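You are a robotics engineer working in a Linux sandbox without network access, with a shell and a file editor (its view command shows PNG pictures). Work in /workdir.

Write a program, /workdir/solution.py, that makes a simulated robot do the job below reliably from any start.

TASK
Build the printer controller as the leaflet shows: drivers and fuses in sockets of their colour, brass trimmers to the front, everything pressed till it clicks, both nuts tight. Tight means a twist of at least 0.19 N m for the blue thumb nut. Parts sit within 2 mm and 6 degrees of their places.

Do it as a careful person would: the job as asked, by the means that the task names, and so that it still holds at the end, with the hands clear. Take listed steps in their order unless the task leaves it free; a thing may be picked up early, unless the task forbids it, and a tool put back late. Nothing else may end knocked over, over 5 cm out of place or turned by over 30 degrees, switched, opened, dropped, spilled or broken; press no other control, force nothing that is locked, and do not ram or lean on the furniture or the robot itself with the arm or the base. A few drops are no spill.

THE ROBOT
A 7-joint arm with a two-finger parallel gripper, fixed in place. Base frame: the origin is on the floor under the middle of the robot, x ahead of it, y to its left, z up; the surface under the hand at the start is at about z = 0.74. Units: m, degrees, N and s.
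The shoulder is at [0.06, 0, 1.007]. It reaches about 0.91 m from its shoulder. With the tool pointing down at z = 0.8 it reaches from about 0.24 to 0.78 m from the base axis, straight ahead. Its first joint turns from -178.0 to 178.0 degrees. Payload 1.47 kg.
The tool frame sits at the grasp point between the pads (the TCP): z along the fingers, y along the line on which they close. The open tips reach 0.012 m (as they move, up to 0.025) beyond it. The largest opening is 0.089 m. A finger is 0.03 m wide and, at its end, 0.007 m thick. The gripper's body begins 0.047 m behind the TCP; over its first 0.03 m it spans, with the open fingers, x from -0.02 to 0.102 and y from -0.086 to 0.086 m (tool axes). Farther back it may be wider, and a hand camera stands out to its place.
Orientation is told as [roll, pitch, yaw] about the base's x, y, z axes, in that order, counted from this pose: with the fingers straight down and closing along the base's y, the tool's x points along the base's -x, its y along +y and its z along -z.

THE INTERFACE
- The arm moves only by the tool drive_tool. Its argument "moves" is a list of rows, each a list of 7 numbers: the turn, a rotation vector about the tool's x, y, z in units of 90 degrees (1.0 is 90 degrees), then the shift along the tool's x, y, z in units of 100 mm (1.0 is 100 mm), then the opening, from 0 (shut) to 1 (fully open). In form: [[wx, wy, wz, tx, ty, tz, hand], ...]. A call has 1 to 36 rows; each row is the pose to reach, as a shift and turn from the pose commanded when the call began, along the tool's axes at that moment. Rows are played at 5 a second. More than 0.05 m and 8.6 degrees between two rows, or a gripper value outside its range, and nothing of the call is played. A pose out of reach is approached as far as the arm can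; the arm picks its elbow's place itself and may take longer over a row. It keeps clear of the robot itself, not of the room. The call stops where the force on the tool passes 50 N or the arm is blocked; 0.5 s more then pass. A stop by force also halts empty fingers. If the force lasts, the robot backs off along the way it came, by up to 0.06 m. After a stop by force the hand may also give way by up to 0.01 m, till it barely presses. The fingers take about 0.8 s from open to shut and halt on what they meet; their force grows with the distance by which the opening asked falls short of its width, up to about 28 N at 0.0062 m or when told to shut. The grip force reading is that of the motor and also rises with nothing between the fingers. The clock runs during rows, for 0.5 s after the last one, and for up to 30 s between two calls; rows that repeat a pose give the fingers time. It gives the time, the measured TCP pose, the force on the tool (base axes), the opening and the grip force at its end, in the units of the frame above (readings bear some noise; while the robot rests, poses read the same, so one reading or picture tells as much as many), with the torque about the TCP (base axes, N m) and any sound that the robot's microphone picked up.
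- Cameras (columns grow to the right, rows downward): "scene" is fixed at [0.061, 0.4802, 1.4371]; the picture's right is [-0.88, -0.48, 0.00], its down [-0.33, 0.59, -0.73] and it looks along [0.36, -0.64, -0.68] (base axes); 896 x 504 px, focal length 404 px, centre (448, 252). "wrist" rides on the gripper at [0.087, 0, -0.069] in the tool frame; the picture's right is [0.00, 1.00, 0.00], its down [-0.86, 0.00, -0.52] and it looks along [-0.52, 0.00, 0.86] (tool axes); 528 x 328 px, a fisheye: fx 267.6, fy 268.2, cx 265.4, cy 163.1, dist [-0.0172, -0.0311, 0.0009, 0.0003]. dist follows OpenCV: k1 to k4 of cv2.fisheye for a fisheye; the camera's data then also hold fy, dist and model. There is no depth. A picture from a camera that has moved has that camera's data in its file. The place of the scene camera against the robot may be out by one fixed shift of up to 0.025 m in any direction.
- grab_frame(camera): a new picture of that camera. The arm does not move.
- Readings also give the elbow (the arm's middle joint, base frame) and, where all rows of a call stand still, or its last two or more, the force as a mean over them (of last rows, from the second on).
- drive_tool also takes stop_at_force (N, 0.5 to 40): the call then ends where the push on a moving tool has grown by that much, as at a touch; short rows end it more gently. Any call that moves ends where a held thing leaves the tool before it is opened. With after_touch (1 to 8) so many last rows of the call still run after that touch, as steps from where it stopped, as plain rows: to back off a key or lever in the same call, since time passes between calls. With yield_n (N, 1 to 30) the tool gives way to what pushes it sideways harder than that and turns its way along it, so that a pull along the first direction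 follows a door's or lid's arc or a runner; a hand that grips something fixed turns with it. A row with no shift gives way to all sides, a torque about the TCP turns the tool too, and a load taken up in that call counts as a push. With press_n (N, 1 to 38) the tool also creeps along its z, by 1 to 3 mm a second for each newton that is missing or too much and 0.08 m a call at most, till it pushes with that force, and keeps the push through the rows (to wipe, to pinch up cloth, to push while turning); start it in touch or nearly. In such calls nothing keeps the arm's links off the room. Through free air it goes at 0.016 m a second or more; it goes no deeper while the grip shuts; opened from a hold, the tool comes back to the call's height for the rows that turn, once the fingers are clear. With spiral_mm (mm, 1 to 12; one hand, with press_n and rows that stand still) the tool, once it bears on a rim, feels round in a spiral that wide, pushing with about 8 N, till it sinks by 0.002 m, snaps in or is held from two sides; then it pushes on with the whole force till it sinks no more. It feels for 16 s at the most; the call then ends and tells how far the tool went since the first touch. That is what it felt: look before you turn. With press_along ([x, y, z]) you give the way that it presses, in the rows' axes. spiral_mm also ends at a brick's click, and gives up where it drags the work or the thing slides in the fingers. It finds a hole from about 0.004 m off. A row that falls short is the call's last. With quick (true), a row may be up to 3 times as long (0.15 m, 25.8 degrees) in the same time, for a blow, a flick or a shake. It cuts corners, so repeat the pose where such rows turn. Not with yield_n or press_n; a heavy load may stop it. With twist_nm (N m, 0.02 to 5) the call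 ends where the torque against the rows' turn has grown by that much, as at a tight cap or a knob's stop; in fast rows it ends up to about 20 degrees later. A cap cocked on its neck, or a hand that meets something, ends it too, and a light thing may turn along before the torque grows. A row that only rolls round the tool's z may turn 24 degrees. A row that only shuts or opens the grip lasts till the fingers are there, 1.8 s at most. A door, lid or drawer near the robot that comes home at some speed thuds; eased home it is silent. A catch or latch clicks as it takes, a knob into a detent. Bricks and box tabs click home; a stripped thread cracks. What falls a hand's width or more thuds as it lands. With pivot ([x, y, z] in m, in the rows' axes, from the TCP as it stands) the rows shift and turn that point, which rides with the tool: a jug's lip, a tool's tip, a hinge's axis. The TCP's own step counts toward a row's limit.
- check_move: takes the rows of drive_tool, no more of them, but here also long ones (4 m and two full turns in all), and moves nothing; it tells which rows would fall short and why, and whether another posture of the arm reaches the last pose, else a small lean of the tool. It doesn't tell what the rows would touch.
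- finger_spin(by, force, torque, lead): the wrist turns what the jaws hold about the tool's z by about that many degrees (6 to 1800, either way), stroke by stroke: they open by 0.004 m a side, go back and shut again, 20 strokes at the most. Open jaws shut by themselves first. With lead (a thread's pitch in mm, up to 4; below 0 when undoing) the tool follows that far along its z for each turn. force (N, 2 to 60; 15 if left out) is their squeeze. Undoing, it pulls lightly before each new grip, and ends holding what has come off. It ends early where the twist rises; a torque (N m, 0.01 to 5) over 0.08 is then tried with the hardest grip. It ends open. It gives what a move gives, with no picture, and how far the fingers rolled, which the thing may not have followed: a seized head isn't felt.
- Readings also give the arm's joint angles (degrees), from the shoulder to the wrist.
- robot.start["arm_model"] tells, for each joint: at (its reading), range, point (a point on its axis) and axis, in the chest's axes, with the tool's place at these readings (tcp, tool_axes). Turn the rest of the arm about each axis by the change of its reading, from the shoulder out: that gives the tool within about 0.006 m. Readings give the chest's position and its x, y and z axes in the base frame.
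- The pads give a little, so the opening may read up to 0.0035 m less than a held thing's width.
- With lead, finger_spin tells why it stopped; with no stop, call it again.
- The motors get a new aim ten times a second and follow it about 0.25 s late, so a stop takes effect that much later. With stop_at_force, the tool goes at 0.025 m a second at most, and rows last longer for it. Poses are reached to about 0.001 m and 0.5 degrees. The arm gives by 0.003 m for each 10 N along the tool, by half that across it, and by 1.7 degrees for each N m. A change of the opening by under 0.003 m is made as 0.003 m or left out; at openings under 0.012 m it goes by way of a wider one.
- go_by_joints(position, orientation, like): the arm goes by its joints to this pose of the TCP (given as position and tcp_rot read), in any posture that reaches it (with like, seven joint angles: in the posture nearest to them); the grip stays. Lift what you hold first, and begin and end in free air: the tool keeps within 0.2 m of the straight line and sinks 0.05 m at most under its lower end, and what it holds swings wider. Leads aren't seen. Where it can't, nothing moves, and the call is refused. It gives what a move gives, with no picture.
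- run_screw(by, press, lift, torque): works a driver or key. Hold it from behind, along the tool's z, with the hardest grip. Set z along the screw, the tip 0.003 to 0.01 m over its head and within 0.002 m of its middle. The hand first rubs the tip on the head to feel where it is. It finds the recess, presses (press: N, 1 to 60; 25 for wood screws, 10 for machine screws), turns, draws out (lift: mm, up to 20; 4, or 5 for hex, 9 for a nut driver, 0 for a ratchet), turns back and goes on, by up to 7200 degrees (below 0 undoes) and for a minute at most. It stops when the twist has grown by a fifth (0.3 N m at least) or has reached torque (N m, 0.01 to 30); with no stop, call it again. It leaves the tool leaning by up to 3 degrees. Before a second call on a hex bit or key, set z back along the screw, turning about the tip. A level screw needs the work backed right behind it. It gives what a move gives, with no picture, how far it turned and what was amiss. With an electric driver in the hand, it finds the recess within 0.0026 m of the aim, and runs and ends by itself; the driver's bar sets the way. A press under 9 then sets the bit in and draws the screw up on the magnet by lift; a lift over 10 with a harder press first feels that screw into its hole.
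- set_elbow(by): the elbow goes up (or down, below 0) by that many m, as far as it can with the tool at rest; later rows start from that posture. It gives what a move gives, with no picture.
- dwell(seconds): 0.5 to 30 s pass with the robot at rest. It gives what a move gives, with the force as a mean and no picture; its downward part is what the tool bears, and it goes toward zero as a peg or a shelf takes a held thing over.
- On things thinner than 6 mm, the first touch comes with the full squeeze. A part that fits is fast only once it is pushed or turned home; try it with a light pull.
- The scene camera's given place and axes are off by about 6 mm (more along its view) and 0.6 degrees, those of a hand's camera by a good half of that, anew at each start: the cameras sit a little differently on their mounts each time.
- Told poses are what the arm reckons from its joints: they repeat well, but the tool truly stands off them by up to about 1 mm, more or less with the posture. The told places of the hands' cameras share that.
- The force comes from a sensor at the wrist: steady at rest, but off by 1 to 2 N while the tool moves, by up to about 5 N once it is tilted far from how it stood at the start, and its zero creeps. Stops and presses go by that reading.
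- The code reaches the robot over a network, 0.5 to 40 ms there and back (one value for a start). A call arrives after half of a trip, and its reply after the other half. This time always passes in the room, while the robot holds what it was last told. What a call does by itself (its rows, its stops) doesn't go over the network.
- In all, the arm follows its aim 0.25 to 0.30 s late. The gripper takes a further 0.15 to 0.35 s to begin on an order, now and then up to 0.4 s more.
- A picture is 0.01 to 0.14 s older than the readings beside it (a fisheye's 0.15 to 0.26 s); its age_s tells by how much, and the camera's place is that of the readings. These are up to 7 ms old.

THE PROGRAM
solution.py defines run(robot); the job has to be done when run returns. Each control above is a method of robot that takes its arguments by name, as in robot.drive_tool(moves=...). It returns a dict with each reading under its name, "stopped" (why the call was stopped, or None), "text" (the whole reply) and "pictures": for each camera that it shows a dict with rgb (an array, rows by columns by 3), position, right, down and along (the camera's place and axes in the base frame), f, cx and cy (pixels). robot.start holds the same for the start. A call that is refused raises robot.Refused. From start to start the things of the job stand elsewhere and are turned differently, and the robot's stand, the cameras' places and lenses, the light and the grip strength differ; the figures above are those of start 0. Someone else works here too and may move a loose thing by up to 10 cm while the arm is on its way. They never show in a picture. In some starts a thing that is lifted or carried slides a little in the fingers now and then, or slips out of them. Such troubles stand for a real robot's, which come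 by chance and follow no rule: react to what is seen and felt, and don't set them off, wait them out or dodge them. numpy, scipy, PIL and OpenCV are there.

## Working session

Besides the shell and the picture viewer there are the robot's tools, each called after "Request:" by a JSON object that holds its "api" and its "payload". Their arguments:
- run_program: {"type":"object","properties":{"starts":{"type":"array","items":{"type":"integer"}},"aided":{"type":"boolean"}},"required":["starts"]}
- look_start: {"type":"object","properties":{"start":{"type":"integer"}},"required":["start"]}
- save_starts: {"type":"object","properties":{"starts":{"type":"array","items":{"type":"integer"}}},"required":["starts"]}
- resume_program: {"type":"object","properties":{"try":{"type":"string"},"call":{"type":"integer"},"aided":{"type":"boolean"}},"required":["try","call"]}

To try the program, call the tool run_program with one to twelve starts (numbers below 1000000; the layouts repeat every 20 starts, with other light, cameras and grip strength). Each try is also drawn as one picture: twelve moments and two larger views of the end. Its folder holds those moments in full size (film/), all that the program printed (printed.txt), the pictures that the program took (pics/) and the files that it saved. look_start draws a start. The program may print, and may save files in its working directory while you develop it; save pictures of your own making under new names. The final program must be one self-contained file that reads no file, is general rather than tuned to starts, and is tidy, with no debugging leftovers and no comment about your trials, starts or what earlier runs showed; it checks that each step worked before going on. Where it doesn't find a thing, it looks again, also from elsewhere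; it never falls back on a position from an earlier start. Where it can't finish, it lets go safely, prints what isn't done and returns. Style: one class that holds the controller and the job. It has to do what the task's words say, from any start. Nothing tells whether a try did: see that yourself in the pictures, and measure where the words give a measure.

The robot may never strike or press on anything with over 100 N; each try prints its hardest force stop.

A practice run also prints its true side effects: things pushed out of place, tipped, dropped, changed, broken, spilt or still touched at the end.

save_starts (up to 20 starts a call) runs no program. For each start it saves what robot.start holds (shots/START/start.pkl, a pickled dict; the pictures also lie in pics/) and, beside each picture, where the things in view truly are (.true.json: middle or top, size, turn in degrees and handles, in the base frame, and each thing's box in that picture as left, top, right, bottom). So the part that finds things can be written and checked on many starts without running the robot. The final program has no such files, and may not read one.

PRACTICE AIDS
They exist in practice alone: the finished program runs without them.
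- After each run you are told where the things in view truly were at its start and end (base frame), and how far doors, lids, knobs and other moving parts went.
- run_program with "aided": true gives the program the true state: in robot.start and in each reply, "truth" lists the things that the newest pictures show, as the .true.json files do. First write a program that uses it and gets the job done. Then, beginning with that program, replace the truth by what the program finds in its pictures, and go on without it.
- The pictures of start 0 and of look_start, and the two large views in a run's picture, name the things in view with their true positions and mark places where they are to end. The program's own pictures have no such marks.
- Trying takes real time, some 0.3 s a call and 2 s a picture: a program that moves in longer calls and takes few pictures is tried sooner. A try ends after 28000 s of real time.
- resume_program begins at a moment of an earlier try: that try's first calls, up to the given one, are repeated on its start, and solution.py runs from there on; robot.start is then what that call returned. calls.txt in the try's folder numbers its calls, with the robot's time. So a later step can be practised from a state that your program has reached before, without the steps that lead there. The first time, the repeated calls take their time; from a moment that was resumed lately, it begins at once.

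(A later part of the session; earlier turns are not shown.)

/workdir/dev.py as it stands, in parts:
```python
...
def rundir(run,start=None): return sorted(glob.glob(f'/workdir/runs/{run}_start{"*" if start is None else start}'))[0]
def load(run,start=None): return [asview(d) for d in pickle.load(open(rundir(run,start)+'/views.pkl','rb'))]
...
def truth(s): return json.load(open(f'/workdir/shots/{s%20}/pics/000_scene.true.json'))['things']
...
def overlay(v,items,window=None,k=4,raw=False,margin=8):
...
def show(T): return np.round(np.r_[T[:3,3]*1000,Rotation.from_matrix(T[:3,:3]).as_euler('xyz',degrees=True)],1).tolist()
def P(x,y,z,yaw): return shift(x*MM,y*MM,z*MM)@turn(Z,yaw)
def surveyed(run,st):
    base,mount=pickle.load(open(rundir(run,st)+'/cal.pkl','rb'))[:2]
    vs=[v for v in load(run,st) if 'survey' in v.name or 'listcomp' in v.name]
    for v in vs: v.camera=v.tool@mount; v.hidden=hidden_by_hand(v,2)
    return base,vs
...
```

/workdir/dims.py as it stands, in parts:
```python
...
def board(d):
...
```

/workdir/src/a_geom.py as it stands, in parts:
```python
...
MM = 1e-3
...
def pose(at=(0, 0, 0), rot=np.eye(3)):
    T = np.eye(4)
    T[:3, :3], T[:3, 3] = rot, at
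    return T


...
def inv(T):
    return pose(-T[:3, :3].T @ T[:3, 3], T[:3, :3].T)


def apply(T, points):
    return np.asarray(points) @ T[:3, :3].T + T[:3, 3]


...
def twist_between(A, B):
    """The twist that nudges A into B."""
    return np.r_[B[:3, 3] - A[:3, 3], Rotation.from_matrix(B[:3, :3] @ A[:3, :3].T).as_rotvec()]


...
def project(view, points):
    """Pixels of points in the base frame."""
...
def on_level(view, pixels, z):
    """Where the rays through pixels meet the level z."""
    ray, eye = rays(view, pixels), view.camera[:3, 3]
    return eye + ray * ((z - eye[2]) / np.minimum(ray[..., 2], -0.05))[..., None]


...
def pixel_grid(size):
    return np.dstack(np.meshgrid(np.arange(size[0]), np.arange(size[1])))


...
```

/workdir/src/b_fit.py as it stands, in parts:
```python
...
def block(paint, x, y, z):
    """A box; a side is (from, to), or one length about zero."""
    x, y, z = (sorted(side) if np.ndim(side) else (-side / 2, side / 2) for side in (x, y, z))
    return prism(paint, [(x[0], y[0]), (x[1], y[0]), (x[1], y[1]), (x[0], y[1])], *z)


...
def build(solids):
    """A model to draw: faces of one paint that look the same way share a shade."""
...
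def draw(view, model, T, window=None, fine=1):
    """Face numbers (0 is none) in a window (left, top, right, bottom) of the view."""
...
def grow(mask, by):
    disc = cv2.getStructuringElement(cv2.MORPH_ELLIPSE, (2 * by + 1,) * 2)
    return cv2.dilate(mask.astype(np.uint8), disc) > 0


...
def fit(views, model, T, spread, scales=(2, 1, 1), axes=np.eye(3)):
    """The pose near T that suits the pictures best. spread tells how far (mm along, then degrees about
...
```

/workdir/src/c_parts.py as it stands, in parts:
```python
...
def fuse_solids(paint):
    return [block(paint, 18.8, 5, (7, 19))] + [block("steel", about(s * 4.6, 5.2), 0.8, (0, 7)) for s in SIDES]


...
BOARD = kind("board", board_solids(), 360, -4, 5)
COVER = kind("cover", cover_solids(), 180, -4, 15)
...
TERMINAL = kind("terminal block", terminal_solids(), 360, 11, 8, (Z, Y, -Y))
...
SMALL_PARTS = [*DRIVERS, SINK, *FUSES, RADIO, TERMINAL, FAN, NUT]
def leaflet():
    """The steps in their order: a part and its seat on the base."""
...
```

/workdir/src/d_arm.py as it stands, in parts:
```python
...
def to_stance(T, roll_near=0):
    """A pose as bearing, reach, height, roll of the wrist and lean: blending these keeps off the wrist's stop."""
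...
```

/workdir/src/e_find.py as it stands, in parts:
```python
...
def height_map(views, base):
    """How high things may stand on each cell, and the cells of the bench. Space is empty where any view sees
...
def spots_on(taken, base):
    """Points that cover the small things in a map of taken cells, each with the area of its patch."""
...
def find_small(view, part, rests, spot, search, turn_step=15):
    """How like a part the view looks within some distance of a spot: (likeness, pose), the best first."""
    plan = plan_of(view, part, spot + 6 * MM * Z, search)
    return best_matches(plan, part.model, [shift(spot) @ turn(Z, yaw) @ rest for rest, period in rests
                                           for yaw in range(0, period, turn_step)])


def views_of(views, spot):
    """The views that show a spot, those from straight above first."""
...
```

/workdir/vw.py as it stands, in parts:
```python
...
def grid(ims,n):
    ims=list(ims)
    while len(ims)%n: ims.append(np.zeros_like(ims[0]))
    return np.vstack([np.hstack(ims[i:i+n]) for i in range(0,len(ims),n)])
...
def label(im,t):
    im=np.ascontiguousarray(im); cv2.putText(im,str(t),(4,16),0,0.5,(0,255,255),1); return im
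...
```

```bash
cd /workdir
python3 - <<'E'
from dev import *
for s in range(20):
    st=pickle.load(open(f'shots/{s}/start.pkl','rb'))
    r=sorted(np.hypot(t['centre'][0]-0.06,t['centre'][1]) for t in truth(s))
    c=[t for t in truth(s) if 'cover' in t['name']][0]
    print(s,st['chest position'],st['arm_model']['point'][0],np.round(r[:2],3),np.round(r[-3:],3),'cover',c['centre'][:2],c['yaw'])
vs=load('013',0)
ims=[]
for v in vs:
    if v.name.startswith('check_hold') and v.step in (1,2,3,6,11,12,13,14):
        part={p.name:p for p in [BOARD,*SMALL_PARTS]}[v.part]
        u=project(v,apply(v.tool@v.hold,part.middle)); l,t=int(u[0]-45),int(min(u[1]-45,238))
        ims.append(label(overlay(v,[(part.model,v.tool@v.hold)],(l,t,l+90,t+90),k=3,raw=len(ims)%2==0),v.number))
cv2.imwrite('v/a.png',grid(ims,6))
E
```

```text
0 [0.0001, 0.0, 1.0072] [0.06, 0.0, 0.0] [0.18 0.22] [0.45 0.48 0.55] cover [0.545, 0.011] -92.0
1 [0.0, -0.0001, 1.0071] [0.06, 0.0, 0.0] [0.36 0.39] [0.6  0.64 0.65] cover [0.527, 0.458] -48.0
2 [-0.0, -0.0, 1.0068] [0.06, 0.0, 0.0] [0.18 0.23] [0.47 0.5  0.58] cover [0.521, 0.096] -88.0
3 [-0.0, -0.0001, 1.0069] [0.06, 0.0, 0.0] [0.32 0.38] [0.62 0.63 0.66] cover [0.479, 0.51] -45.0
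4 [0.0, -0.0, 1.0071] [0.06, 0.0, 0.0] [0.35 0.37] [0.64 0.66 0.74] cover [0.422, 0.556] -50.0
5 [-0.0001, 0.0, 1.0072] [0.06, 0.0, 0.0] [0.24 0.32] [0.5  0.51 0.54] cover [0.594, 0.098] -93.0
6 [0.0001, -0.0001, 1.007] [0.06, 0.0, 0.0] [0.35 0.36] [0.62 0.65 0.82] cover [0.448, 0.515] -48.0
7 [-0.0001, 0.0, 1.0069] [0.06, 0.0, 0.0] [0.37 0.38] [0.6  0.65 0.66] cover [0.479, 0.505] -42.0
8 [0.0, 0.0001, 1.007] [0.06, 0.0, 0.0] [0.33 0.35] [0.61 0.61 0.61] cover [0.339, 0.548] -48.0
9 [-0.0002, 0.0, 1.0071] [0.06, 0.0, 0.0] [0.3  0.32] [0.61 0.65 0.72] cover [0.42, 0.49] -45.0
10 [0.0001, -0.0001, 1.0072] [0.06, 0.0, 0.0] [0.3  0.33] [0.63 0.64 0.72] cover [0.325, 0.587] -50.0
11 [0.0, -0.0, 1.007] [0.06, 0.0, 0.0] [0.25 0.26] [0.47 0.47 0.57] cover [0.626, 0.004] -107.0
12 [-0.0, -0.0, 1.0071] [0.06, 0.0, 0.0] [0.37 0.37] [0.6  0.64 0.8 ] cover [0.396, 0.54] -42.0
13 [0.0001, -0.0002, 1.0069] [0.06, 0.0, 0.0] [0.2 0.2] [0.51 0.52 0.57] cover [0.557, 0.046] -94.0
14 [0.0, -0.0, 1.0069] [0.06, 0.0, 0.0] [0.26 0.3 ] [0.49 0.49 0.54] cover [0.594, 0.025] -90.0
15 [-0.0001, -0.0, 1.007] [0.06, 0.0, 0.0] [0.39 0.4 ] [0.62 0.68 0.68] cover [0.418, 0.581] -43.0
16 [0.0002, 0.0001, 1.007] [0.06, 0.0, 0.0] [0.23 0.25] [0.52 0.56 0.57] cover [0.624, 0.029] -84.0
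17 [-0.0, 0.0001, 1.0069] [0.06, 0.0, 0.0] [0.34 0.34] [0.6  0.62 0.63] cover [0.376, 0.548] -38.0
18 [-0.0, -0.0, 1.007] [0.06, 0.0, 0.0] [0.22 0.28] [0.48 0.53 0.62] cover [0.59, -0.009] -86.0
19 [0.0001, 0.0, 1.0071] [0.06, 0.0, 0.0] [0.31 0.34] [0.59 0.6  0.61] cover [0.394, 0.503] -47.0
```

View /workdir/v/a.png

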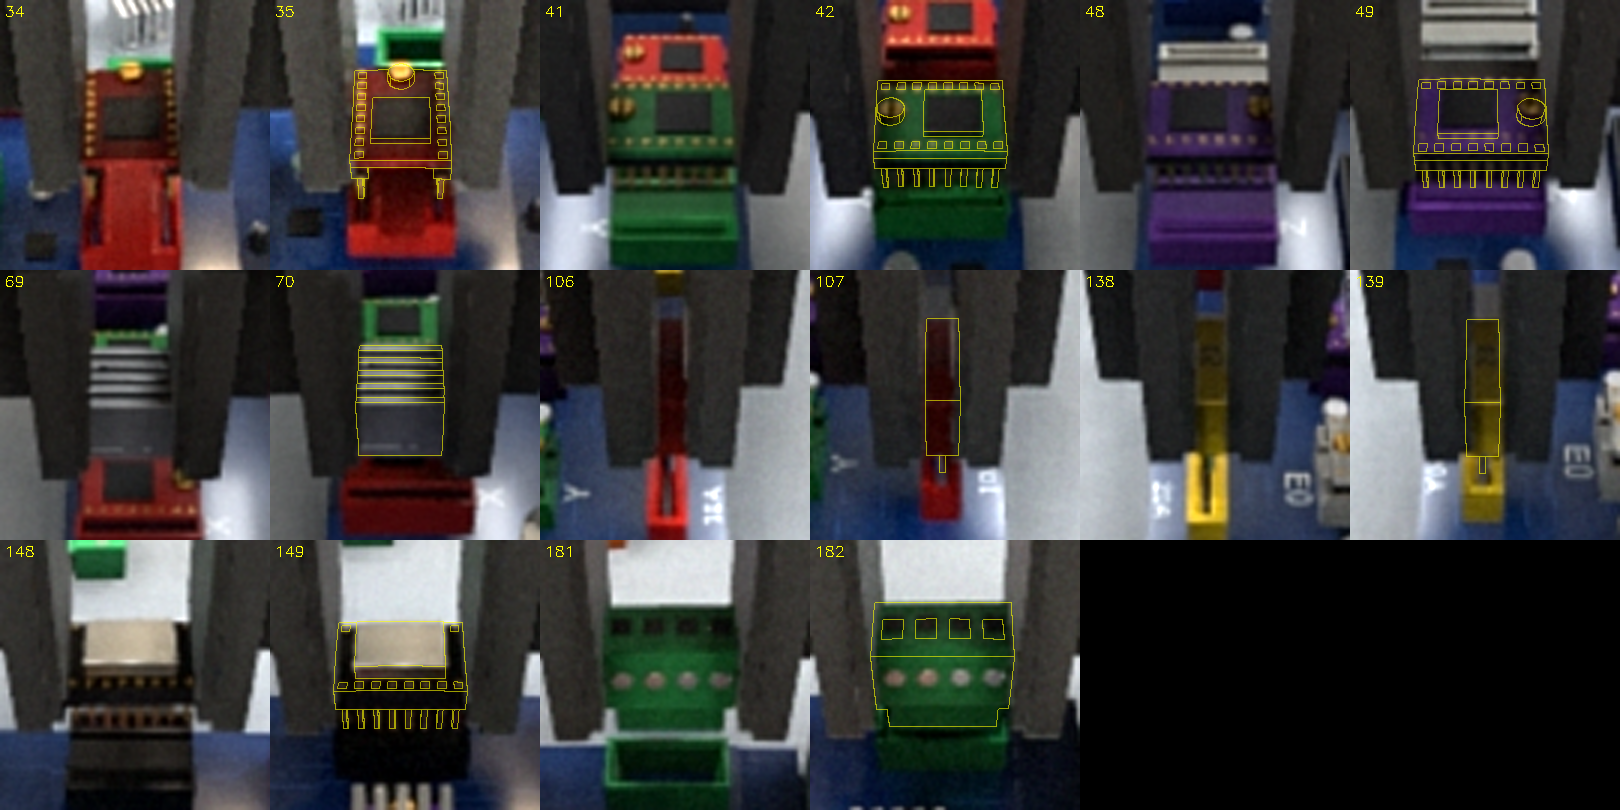

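```bash
cd /workdir && python3 - <<'E'
from dev import *
vs=load('013',0)
def R(x,y,z,a,b,c): return pose(np.array([x,y,z])*MM,Rotation.from_euler('xyz',[a,b,c],degrees=True).as_matrix())
L=R(323.9,-287.8,745.3,-88.7,-0.7,-0.5); U=R(323.7,-277.4,740.5,-0.4,0.0,105.1)
ims=[]
for n,T in ((175,L),(176,L),(177,L),(178,U),(179,U),(180,U)):
    v=vs[n]; u=project(v,apply(T,TERMINAL.middle)); l,t=int(u[0]-45),int(min(u[1]-45,238))
    ims.append(np.vstack([label(overlay(v,[(TERMINAL.model,T)],(l,t,l+90,t+90),k=3,raw=r),f'{n} {v.name[:10]}') for r in (True,False)]))
cv2.imwrite('v/a.png',grid(ims,6))
E
ls runs/003_start0/pics | head -30; ls pics | head
```

```text
000_scene.json
000_scene.png
000_wrist.json
000_wrist.png
002_wrist.json
002_wrist.png
004_wrist.json
004_wrist.png
006_wrist.json
006_wrist.png
009_wrist.json
009_wrist.png
011_wrist.json
011_wrist.png
013_wrist.json
013_wrist.png
015_wrist.json
015_wrist.png
018_wrist.json
018_wrist.png
020_wrist.json
020_wrist.png
022_wrist.json
022_wrist.png
024_wrist.json
024_wrist.png
026_wrist.json
026_wrist.png
```

View /workdir/v/a.png

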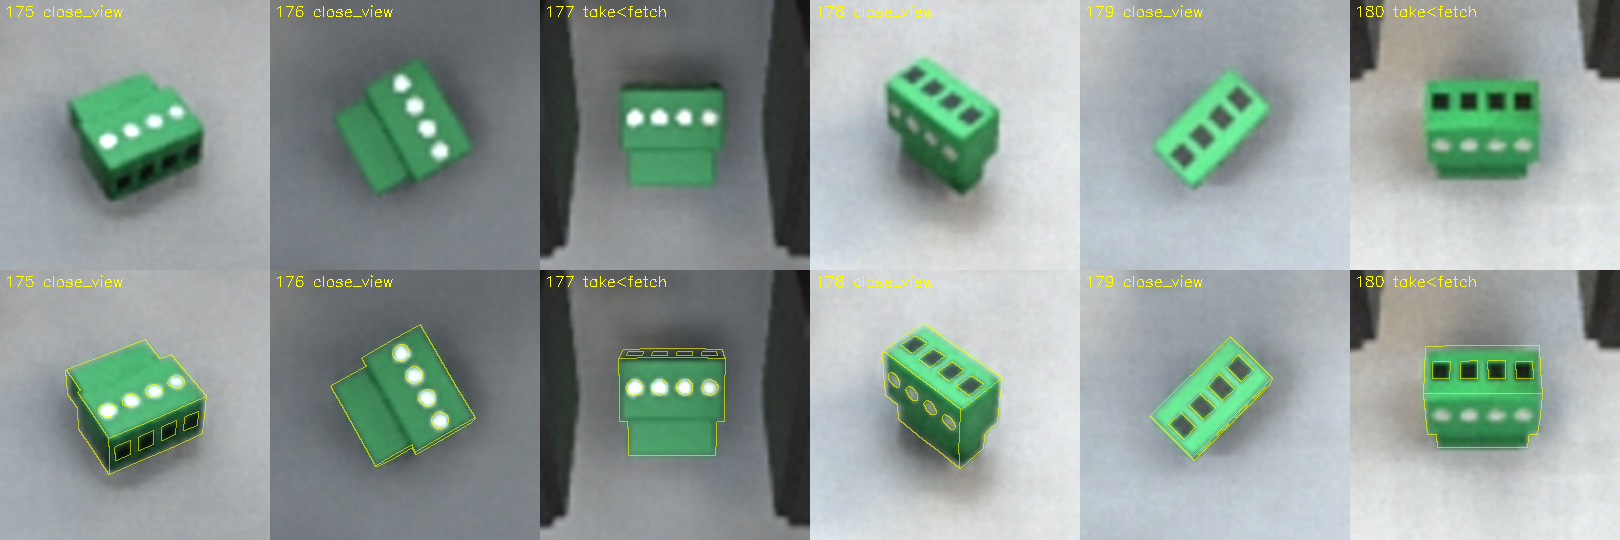

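```bash
cd /workdir && python3 - <<'E'
from dev import *
vs=load('013',0)
def R(x,y,z,a,b,c): return pose(np.array([x,y,z])*MM,Rotation.from_euler('xyz',[a,b,c],degrees=True).as_matrix())
U=R(323.7,-277.4,740.5,-0.4,0.0,105.1)
for n in (178,179,180): print(n,apply(inv(U),vs[n].camera[:3,3])/MM)
ims=[]
for st in (3,4,11,13,17):
    base,sv=surveyed('011',st)
    H,b=height_map(sv,base)
    sp=spots_on((H>0)&(H<0.05),base)
    sc=sorted([(find_small(views_of(sv,s.at)[0],TERMINAL,TERMINAL.rests,s.at,8*MM,30)[0][0],i) for i,s in enumerate(sp) if views_of(sv,s.at)])[::-1][:2]
    for _,i in sc:
        col=[]
        for v in views_of(sv,sp[i].at)[:2]:
            u=project(v,sp[i].at+5*MM*Z); l,t=int(u[0]-20),int(min(u[1]-20,288))
            col.append(label(overlay(v,[],(l,t,l+40,t+40),k=4,raw=True),st))
        ims.append(np.vstack(col))
cv2.imwrite('v/a.png',grid(ims,10))
E
python3 - <<'E'
import cv2,glob,numpy as np
fs=sorted(glob.glob('/workdir/runs/003_start0/pics/*wrist.png'))
from vw import *
cv2.imwrite('/workdir/v/b.png',grid([label(cv2.resize(cv2.imread(f),None,fx=.5,fy=.5,interpolation=cv2.INTER_AREA)[::-1,::-1],f[-13:-10]) for f in fs],6))
E
```

```text
178 [ 73.64 -75.45 131.53]
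179 [-10.94 -12.29 169.13]
180 [  0.76  89.08 137.08]
```

View /workdir/v/a.png

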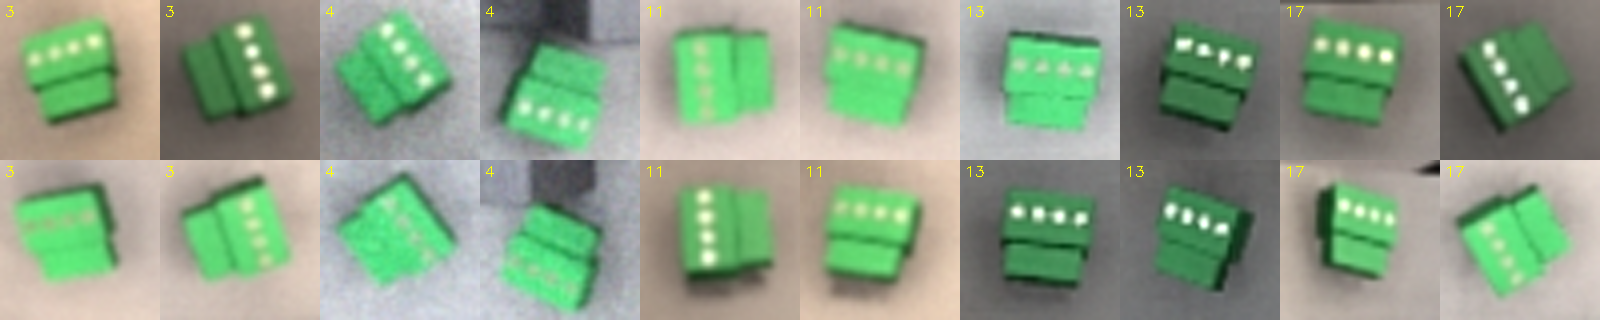

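View /workdir/v/b.png

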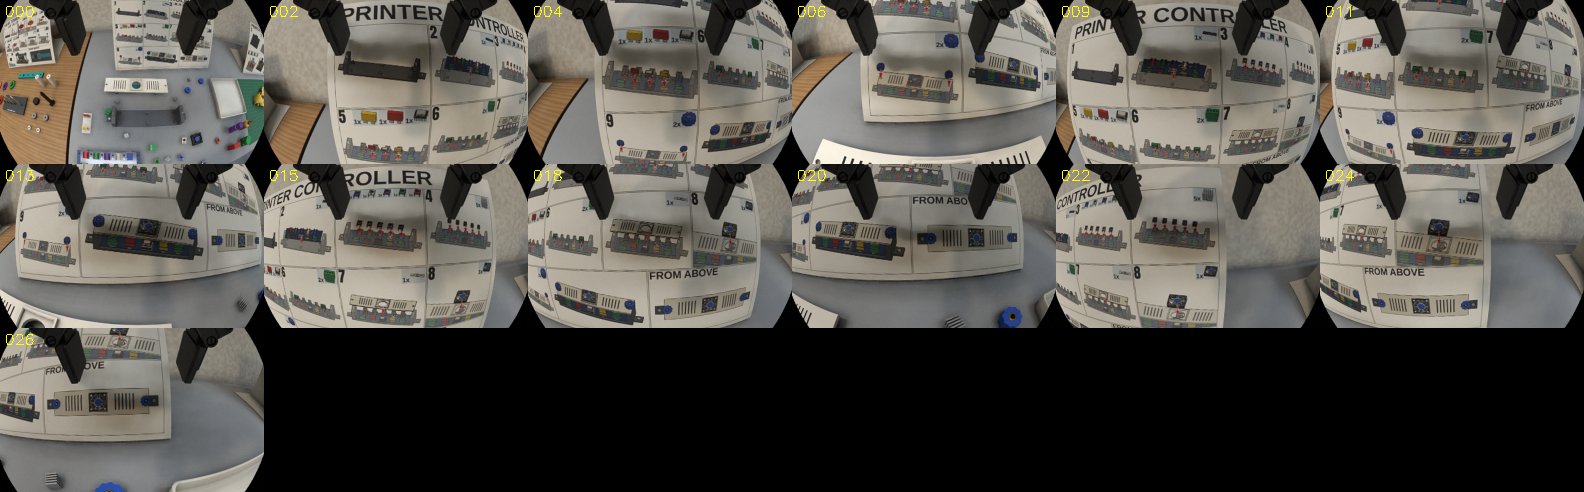

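```bash
cd /workdir && cat >> dev.py <<'E'
def state(run,st,tag):
    d=pickle.load(open(f'{rundir(run,st)}/state_{tag}.pkl','rb'))
    for k in ('loose','fixed'): d[k]=cv2.imdecode(d[k],-1).astype(np.float32)/1e5
    return Record(**d)
ALL={p.name:p for p in [BOARD,COVER,*SMALL_PARTS]}
def R6(x,y,z,a,b,c): return pose(np.array([x,y,z])*MM,Rotation.from_euler('xyz',[a,b,c],degrees=True).as_matrix())
def crop(v,p,items,h=45,k=3,raw=False):
    u=project(v,p); l,t=int(np.clip(u[0]-h,0,528-2*h)),int(np.clip(u[1]-h,0,328-2*h))
    return overlay(v,items,(l,t,l+2*h,t+2*h),k=k,raw=raw)
E
cat > t.py <<'E'
from dev import *
vs=load('013',0); S=state('013',0,1); base=S.base; steps=leaflet(); print(show(base))
B=base@steps[0][1]
for v in vs:
    if v.name.startswith('check_hold') and v.step>0:
        part=ALL[v.part]; seat=base@steps[v.step][1]
        hid=draw(v,part.model,v.tool@v.hold)>0
        for p,s in steps[1:v.step]: hid|=draw(v,p.model,base@s)>0
        near=np.linalg.norm(on_level(v,pixel_grid(v.size),B[2,3]+0.005)-seat[:3,3],axis=2)<0.06
        v.hidden=v.hidden|grow(hid,3)|~near
        t=time.time(); r=fit([v],BOARD.model,B,(1.5,1.5,0.01,0.01,0.01,0.1),(1.5,1))
        tw=twist_between(B,r.pose); sd=np.sqrt(np.diag(np.linalg.inv(r.information[:2,:2])))/MM
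        print(v.number,v.step,v.part[:8],int(to_stance(v.tool)[3]),round(r.score,2),tw[:2]/MM,sd,round(time.time()-t,1))
ims=[]
for n,p in ((103,(425,180,752)),(104,(425,180,752)),(105,(425,180,752)),(135,(381,180,752)),(136,(381,180,752)),(137,(381,180,752))):
    ims.append(label(crop(vs[n],np.array(p)*MM,[],h=44,k=3,raw=True),n))
cv2.imwrite('v/a.png',grid(ims,6))
E
python3 t.py
```

```text
[423.0, -25.0, 740.0, 0.0, 0.0, -89.8]
34 1 red driv -6 0.58 [ 0.27 -0.17] [0.06 0.04] 0.1
35 1 red driv -5 0.75 [ 0.14 -0.02] [0.05 0.03] 0.1
41 2 green dr -91 0.79 [-0.05  0.15] [0.02 0.02] 0.2
42 2 green dr -91 0.79 [0.18 0.06] [0.02 0.02] 0.2
48 3 purple d 93 0.72 [-0.1  -0.31] [0.02 0.04] 0.1
49 3 purple d 94 0.76 [-0.08 -0.29] [0.02 0.03] 0.1
55 4 white dr -80 0.62 [-0.17  0.27] [0.03 0.03] 0.1
56 4 white dr -80 0.53 [-0.32  0.67] [0.03 0.03] 0.2
62 5 blue dri -75 0.4 [-0.34  0.36] [0.06 0.1 ] 0.1
63 5 blue dri -76 0.28 [-0.49  0.93] [0.09 0.13] 0.2
69 6 heat sin 83 0.4 [-0.01 -0.98] [0.06 0.09] 0.1
70 6 heat sin 83 0.37 [-0.23 -1.35] [0.07 0.07] 0.1
78 7 heat sin 88 0.61 [-0.08 -0.45] [0.03 0.06] 0.1
79 7 heat sin 88 0.62 [-0.12 -0.64] [0.03 0.05] 0.1
85 8 heat sin -86 0.74 [-0.34  0.51] [0.02 0.04] 0.1
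86 8 heat sin -85 0.67 [-0.38  0.62] [0.02 0.05] 0.2
92 9 heat sin -80 0.68 [-0.24  0.56] [0.03 0.06] 0.1
93 9 heat sin -80 0.69 [-0.7   0.86] [0.02 0.07] 0.2
99 10 heat sin -75 0.51 [-0.53  0.94] [0.05 0.12] 0.1
100 10 heat sin -76 0.51 [-0.76  1.39] [0.05 0.1 ] 0.1
106 11 red fuse 87 0.57 [ 0.45 -0.58] [0.04 0.05] 0.2
107 11 red fuse 87 0.48 [ 0.19 -0.55] [0.05 0.05] 0.2
138 12 yellow f -79 0.53 [-0.24  0.93] [0.05 0.06] 0.2
139 12 yellow f -79 0.47 [-0.1   1.12] [0.05 0.06] 0.2
148 13 radio mo 4 0.84 [-0.1   0.05] [0.03 0.03] 0.1
149 13 radio mo 4 0.81 [-0.16 -0.04] [0.03 0.03] 0.1
181 14 terminal -8 0.65 [0.34 0.02] [0.04 0.06] 0.1
182 14 terminal -8 0.7 [-0.06 -0.06] [0.04 0.06] 0.1
```

View /workdir/v/a.png

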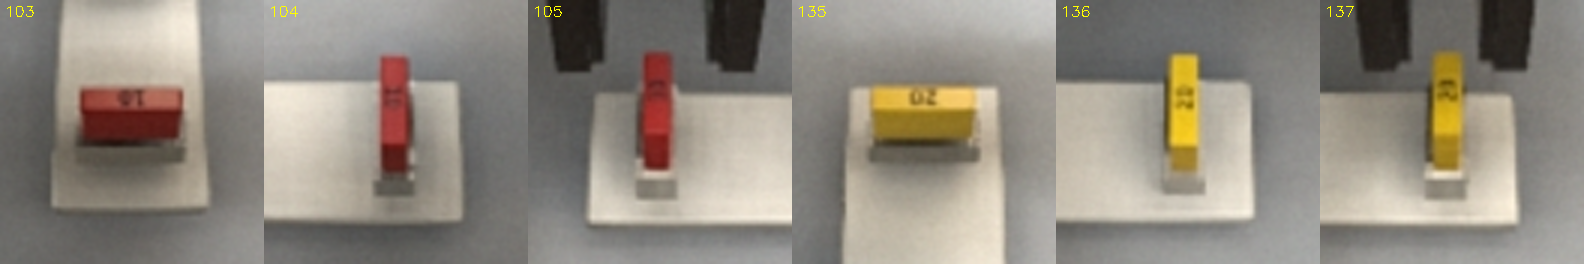

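```bash
cd /workdir && sed -n '/checkpoint 11/,/checkpoint 12/p' runs/013_start0/log.txt | cut -c1-330 | sed -n '8,40p'; sed -n '/checkpoint 13/,/checkpoint 14/p' runs/013_start0/log.txt | cut -c1-330 | tail -26 | head -20; sed -n '/slant touch/,/checkpoint 15/p' runs/013_start0/log.txt | cut -c1-250 | head -12
```

```text
# grip red fuse [0.0, 0.0, 35.0, 180.0, 0.0, 0.0] cost 695 w 5.0 gap 15.0  direct
899 travel<take 22 425.7 185.0 816.0 [0.2, -0.1, -143.3] F [0.6, -0.3, 0.1] g 15.2 q7 -9
900 travel<take 10 425.1 180.0 812.0 [0.2, -0.2, -89.4] F [0.8, -0.4, -0.2] g 15.2 q7 -64
902 picture 105 take<fetch<fit_part
# hover ([425.1, 180.0, 745.3, 0.0, 0.0, 90.0], (0.52), 'off', ([-0.4, -0.1]))
903 settle<take 1 425.4 180.1 811.0 [-0.5, 0.1, -89.9] F [0.8, -0.1, -0.2] g 15.2 q7 -64
905 settle<take 1 425.5 179.9 811.9 [0.2, -0.2, -89.9] F [0.9, -0.1, -0.3] g 15.2 q7 -63
907 settle<take 1 424.7 179.4 810.9 [0.2, -0.1, -89.9] F [0.5, -0.3, -0.3] g 15.2 q7 -63
909 creep<take 16 5 425.2 180.7 780.0 [-0.1, 0.3, -89.9] F [0.7, -0.6, -0.1] g 15.2 q7 -65
911 set_gap<take 3 425.4 180.7 780.2 [0.0, 0.3, -89.9] F [0.7, -0.5, 0.0] g 5.3 q7 -65
912 lift<take 5 424.9 180.6 792.2 [0.0, 0.3, -89.9] F [0.8, -0.2, -0.2] g 5.3 q7 -64
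914 travel<offer 8 404.7 13.7 807.0 [-0.1, -0.2, -89.9] F [0.8, -0.3, -0.1] g 5.3 q7 -84
916 picture 106 check_hold<offer<insert
# in hand 0.5 [-0.1 -0.7  0. ] [-0.   0.3 -0.1]
917 settle<offer 1 405.1 13.6 797.1 [-0.2, -0.2, -89.9] F [0.8, 0.0, -0.1] g 5.3 q7 -85
919 settle<offer 1 405.6 12.7 797.5 [-0.1, -0.2, -89.9] F [0.6, -0.4, -0.1] g 5.3 q7 -85
921 settle<offer 1 405.4 13.7 797.5 [0.1, -0.6, -89.9] F [0.6, -0.2, -0.5] g 5.3 q7 -84
924 picture 107 check_hold<offer<insert
# in hand 0.52 [0.2 0.4 0.1] [0.  0.8 0. ]
925 settle<offer 1 405.5 13.7 797.6 [0.1, -0.6, -89.9] F [0.6, -0.3, -0.2] g 5.3 q7 -84
927 settle<offer 1 405.6 13.9 797.6 [-0.1, -1.3, -89.9] F [0.7, -0.4, -0.3] g 5.3 q7 -83
929 creep<offer 12 4 405.3 13.8 795.4 [-0.1, -1.3, -89.9] F [-0.2, -0.2, 2.0] g 5.3 q7 -83 stopped in row 6: TOUCH
930 press<insert 6 7 405.2 13.9 794.1 [-0.2, -1.3, -89.9] F [-2.3, -0.5, 7.3] g 5.3 q7 -83
# offered [-0.2  0.1  6.4]
931 press<insert 6 10 3 403.5 14.8 789.2 [3.0, -3.8, -89.9] F [1.3, -0.3, -0.6] g 5.3 q7 -76 the tool went since the first touch: [-0.0019, 0.001, -0.0048] heard: snap stopped in row 6: it sank and bears again, or is held from two sides; the commanded pose is now the measured one
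# spiralled [-1.9  1.   1.5]
# pressed [-1.9  1.   1.5] True
932 set_gap<release 3 403.5 14.8 789.2 [3.0, -3.8, -89.9] F [0.8, -0.1, -0.1] g 14.9 q7 -76
933 lift<release 4 402.8 14.8 818.8 [3.1, -3.8, -89.9] F [0.6, -0.2, -0.3] g 14.9 q7 -75
936 travel<close_views 3 404.9 -8.2 838.3 [0.0, 0.1, -89.9] F [0.4, -0.1, -0.5] g 88.8 q7 -86
938 picture 108 close_views<fit_part<dev_run
941 travel<close_views 17 384.0 12.6 838.2 [0.1, 0.1, 179.8] F [0.6, -0.5, -0.1] g 88.8 q7 4
943 picture 109 close_views<fit_part<dev_run
1178 settle<take 1 447.4 -219.5 797.0 [-0.1, 0.0, -119.5] F [1.1, -0.4, -0.1] g 29.7 q7 -43
1180 settle<take 1 448.7 -218.8 797.0 [-0.1, 0.0, -119.0] F [0.9, -0.4, 0.0] g 29.7 q7 -43
1182 settle<take 1 448.7 -218.8 797.0 [-0.1, 0.0, -119.5] F [1.1, -0.3, 0.3] g 29.7 q7 -43
1184 creep<take 13 5 447.4 -218.5 772.5 [0.4, -0.2, -119.5] F [0.9, -0.5, -0.1] g 29.7 q7 -41
1186 set_gap<take 3 447.5 -218.5 772.8 [0.4, -0.2, -119.5] F [1.2, -0.4, 0.1] g 20.5 q7 -41
1187 lift<take 5 447.8 -218.6 784.9 [0.4, -0.2, -119.5] F [0.9, -0.2, -0.3] g 20.5 q7 -42
1189 travel<offer 13 403.7 -24.9 806.5 [-0.2, 0.1, -179.5] F [1.1, -0.5, 0.0] g 20.5 q7 38
1191 picture 148 check_hold<offer<insert
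# in hand 0.65 [-0.7  0.1 -0.1] [ 0.  -1.1 -0.1]
1192 settle<offer 1 405.0 -25.2 797.0 [0.0, 0.8, 180.0] F [0.8, -0.6, -0.2] g 20.5 q7 40
1195 picture 149 check_hold<offer<insert
# in hand 0.69 [ 0.6 -0.  -0.3] [ 0.1  0.7 -0.1]
1196 creep<offer 12 4 404.4 -25.0 795.1 [0.0, 0.8, -180.0] F [0.7, -0.3, 0.1] g 20.5 q7 40 stopped in row 4: TOUCH
1197 press<insert 6 7 404.7 -24.5 792.3 [0.1, 0.5, -179.9] F [-4.6, -0.7, 8.2] g 20.5 q7 40
# offered [-0.1  0.5  4.7]
1198 press<insert 6 10 3 402.9 -25.7 787.9 [-1.7, 4.1, 179.6] F [1.4, -1.0, 0.4] g 20.5 q7 41 the tool went since the first touch: [-0.0018, -0.001, -0.0047] heard: snap stopped in row 6: it sank and bears again, or is held from two sides; the commanded pose is now the measured one
# spiralled [-1.9 -0.7  0.3]
# pressed [-1.9 -0.7  0.3] True
1199 set_gap<release 3 402.9 -25.3 788.1 [-1.6, 4.1, 179.7] F [1.1, 0.8, 0.9] g 28.7 q7 41
1200 lift<release 4 402.8 -25.1 817.9 [-1.7, 4.1, 179.6] F [1.1, -0.7, -0.1] g 29.7 q7 38
# slant touch -0.6739132304304762
1459 settle<take 1 323.6 -257.8 765.5 [-0.2, 59.9, 89.7] F [-1.6, 2.3, 0.7] g 30.7 q7 45
1461 settle<take 1 324.3 -257.0 766.4 [-0.6, 60.3, 89.9] F [-2.1, 2.4, 0.9] g 30.7 q7 44
1463 settle<take 1 324.3 -257.1 766.6 [0.8, 60.2, 90.5] F [-1.8, 2.2, 0.7] g 30.7 q7 46
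1466 set_gap<take 3 324.6 -257.3 765.6 [0.7, 60.1, 90.5] F [-1.7, 2.4, 0.9] g 21.1 q7 46
1467 lift<take 5 324.1 -257.4 777.2 [0.7, 60.1, 90.5] F [-1.8, 2.5, 0.5] g 21.1 q7 46
1470 travel<put_down 22 341.9 -272.7 781.2 [-0.6, -29.8, -164.1] F [-0.6, 2.3, 0.7] g 21.1 q7 -61
1471 creep<put_down 15 3 342.7 -272.2 770.6 [-0.5, -29.8, -164.1] F [-0.5, 2.6, 1.3] g 21.1 q7 -61 stopped in row 14: TOUCH
# put down [323.5, -277.3, 740.1, 1.3, -0.5, 105.0] touch -0.12150289547241044
1473 set_gap<release 3 342.7 -272.2 770.6 [-0.5, -29.8, -164.1] F [-0.4, 2.5, 0.4] g 30.0 q7 -61
1474 lift<release 4 342.5 -271.9 800.5 [-0.5, -29.8, -164.1] F [-0.9, 2.4, 0.8] g 30.0 q7 -60
1477 travel<close_views 15 323.7 -277.2 829.8 [-0.1, -14.9, -120.0] F [-0.1, 0.7, 0.3] g 88.4 q7 -93
```

```bash
cd /workdir && python3 - <<'E'
def sub(f,*pairs):
    s=open(f).read()
    for a,b in zip(pairs[::2],pairs[1::2]):
        assert a in s,a
        s=s.replace(a,b)
    open(f,'w').write(s)
def between(f,a,b,new):
    s=open(f).read(); i=s.index(a); j=s.index(b,i) if b else len(s)
    open(f,'w').write(s[:i]+new+s[j:])
open('ed.py','w').write('''def sub(f,*pairs):
    f='/workdir/src/'+f; s=open(f).read()
    for a,b in zip(pairs[::2],pairs[1::2]):
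        assert a in s,a
        s=s.replace(a,b)
    open(f,'w').write(s)
def between(f,a,b,new):
    f='/workdir/src/'+f; s=open(f).read(); i=s.index(a); j=s.index(b,i) if b else len(s)
    open(f,'w').write(s[:i]+new+s[j:])
''')
E
cat > t.py <<'E'
from dev import *
vs=load('013',0)
best=[]
for w,d,top,bot in itertools.product((20.5,21.3,22),(6.5,7.1,7.7),(5,5.7,6.4),(-1,)):
    m=build(fuse_solids('red')+[block('white',w,d,(bot,top))])
    sc=[]
    for ns,T in (((103,104,105),P(425.2,180,745,90)),((135,136,137),P(381.2,180,745,90))):
        r=fit([vs[n] for n in ns],m,T,(1,1,1,.1,.1,1),(1,)); sc.append(r.score)
    best.append((np.mean(sc),w,d,top,sc,show(r.pose)))
for b in sorted(best)[::-1][:4]: print(b)
_,w,d,top=max(best)[:4]
m=build(fuse_solids('red')+[block('white',w,d,(-1,top))])
ims=[]
for ns,T in (((103,104,105),P(425.2,180,745,90)),((135,136,137),P(381.2,180,745,90))):
    r=fit([vs[n] for n in ns],m,T,(1,1,1,.1,.1,1),(1,1))
    ims+=[crop(vs[n],T[:3,3]+0.008*Z,[(m,r.pose)],h=33,k=4) for n in ns]
cv2.imwrite('v/a.png',grid(ims,6))
E
python3 t.py
```

```text
(np.float64(0.544377031968471), 21.3, 7.7, 5.7, [np.float64(0.6098412078765721), np.float64(0.4789128560603699)], [381.0, 180.2, 745.1, -0.0, 0.0, 90.0])
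(np.float64(0.5385005211237839), 21.3, 7.7, 5, [np.float64(0.6031540648651413), np.float64(0.4738469773824265)], [381.0, 180.2, 745.2, -0.0, 0.0, 90.0])
(np.float64(0.5378376963785424), 22, 7.7, 6.4, [np.float64(0.600705528268675), np.float64(0.4749698644884098)], [381.0, 180.1, 745.1, -0.0, 0.0, 90.0])
(np.float64(0.5349611953353433), 21.3, 7.7, 6.4, [np.float64(0.6003364901897307), np.float64(0.4695859004809557)], [381.0, 180.2, 745.0, -0.0, -0.0, 90.0])
```

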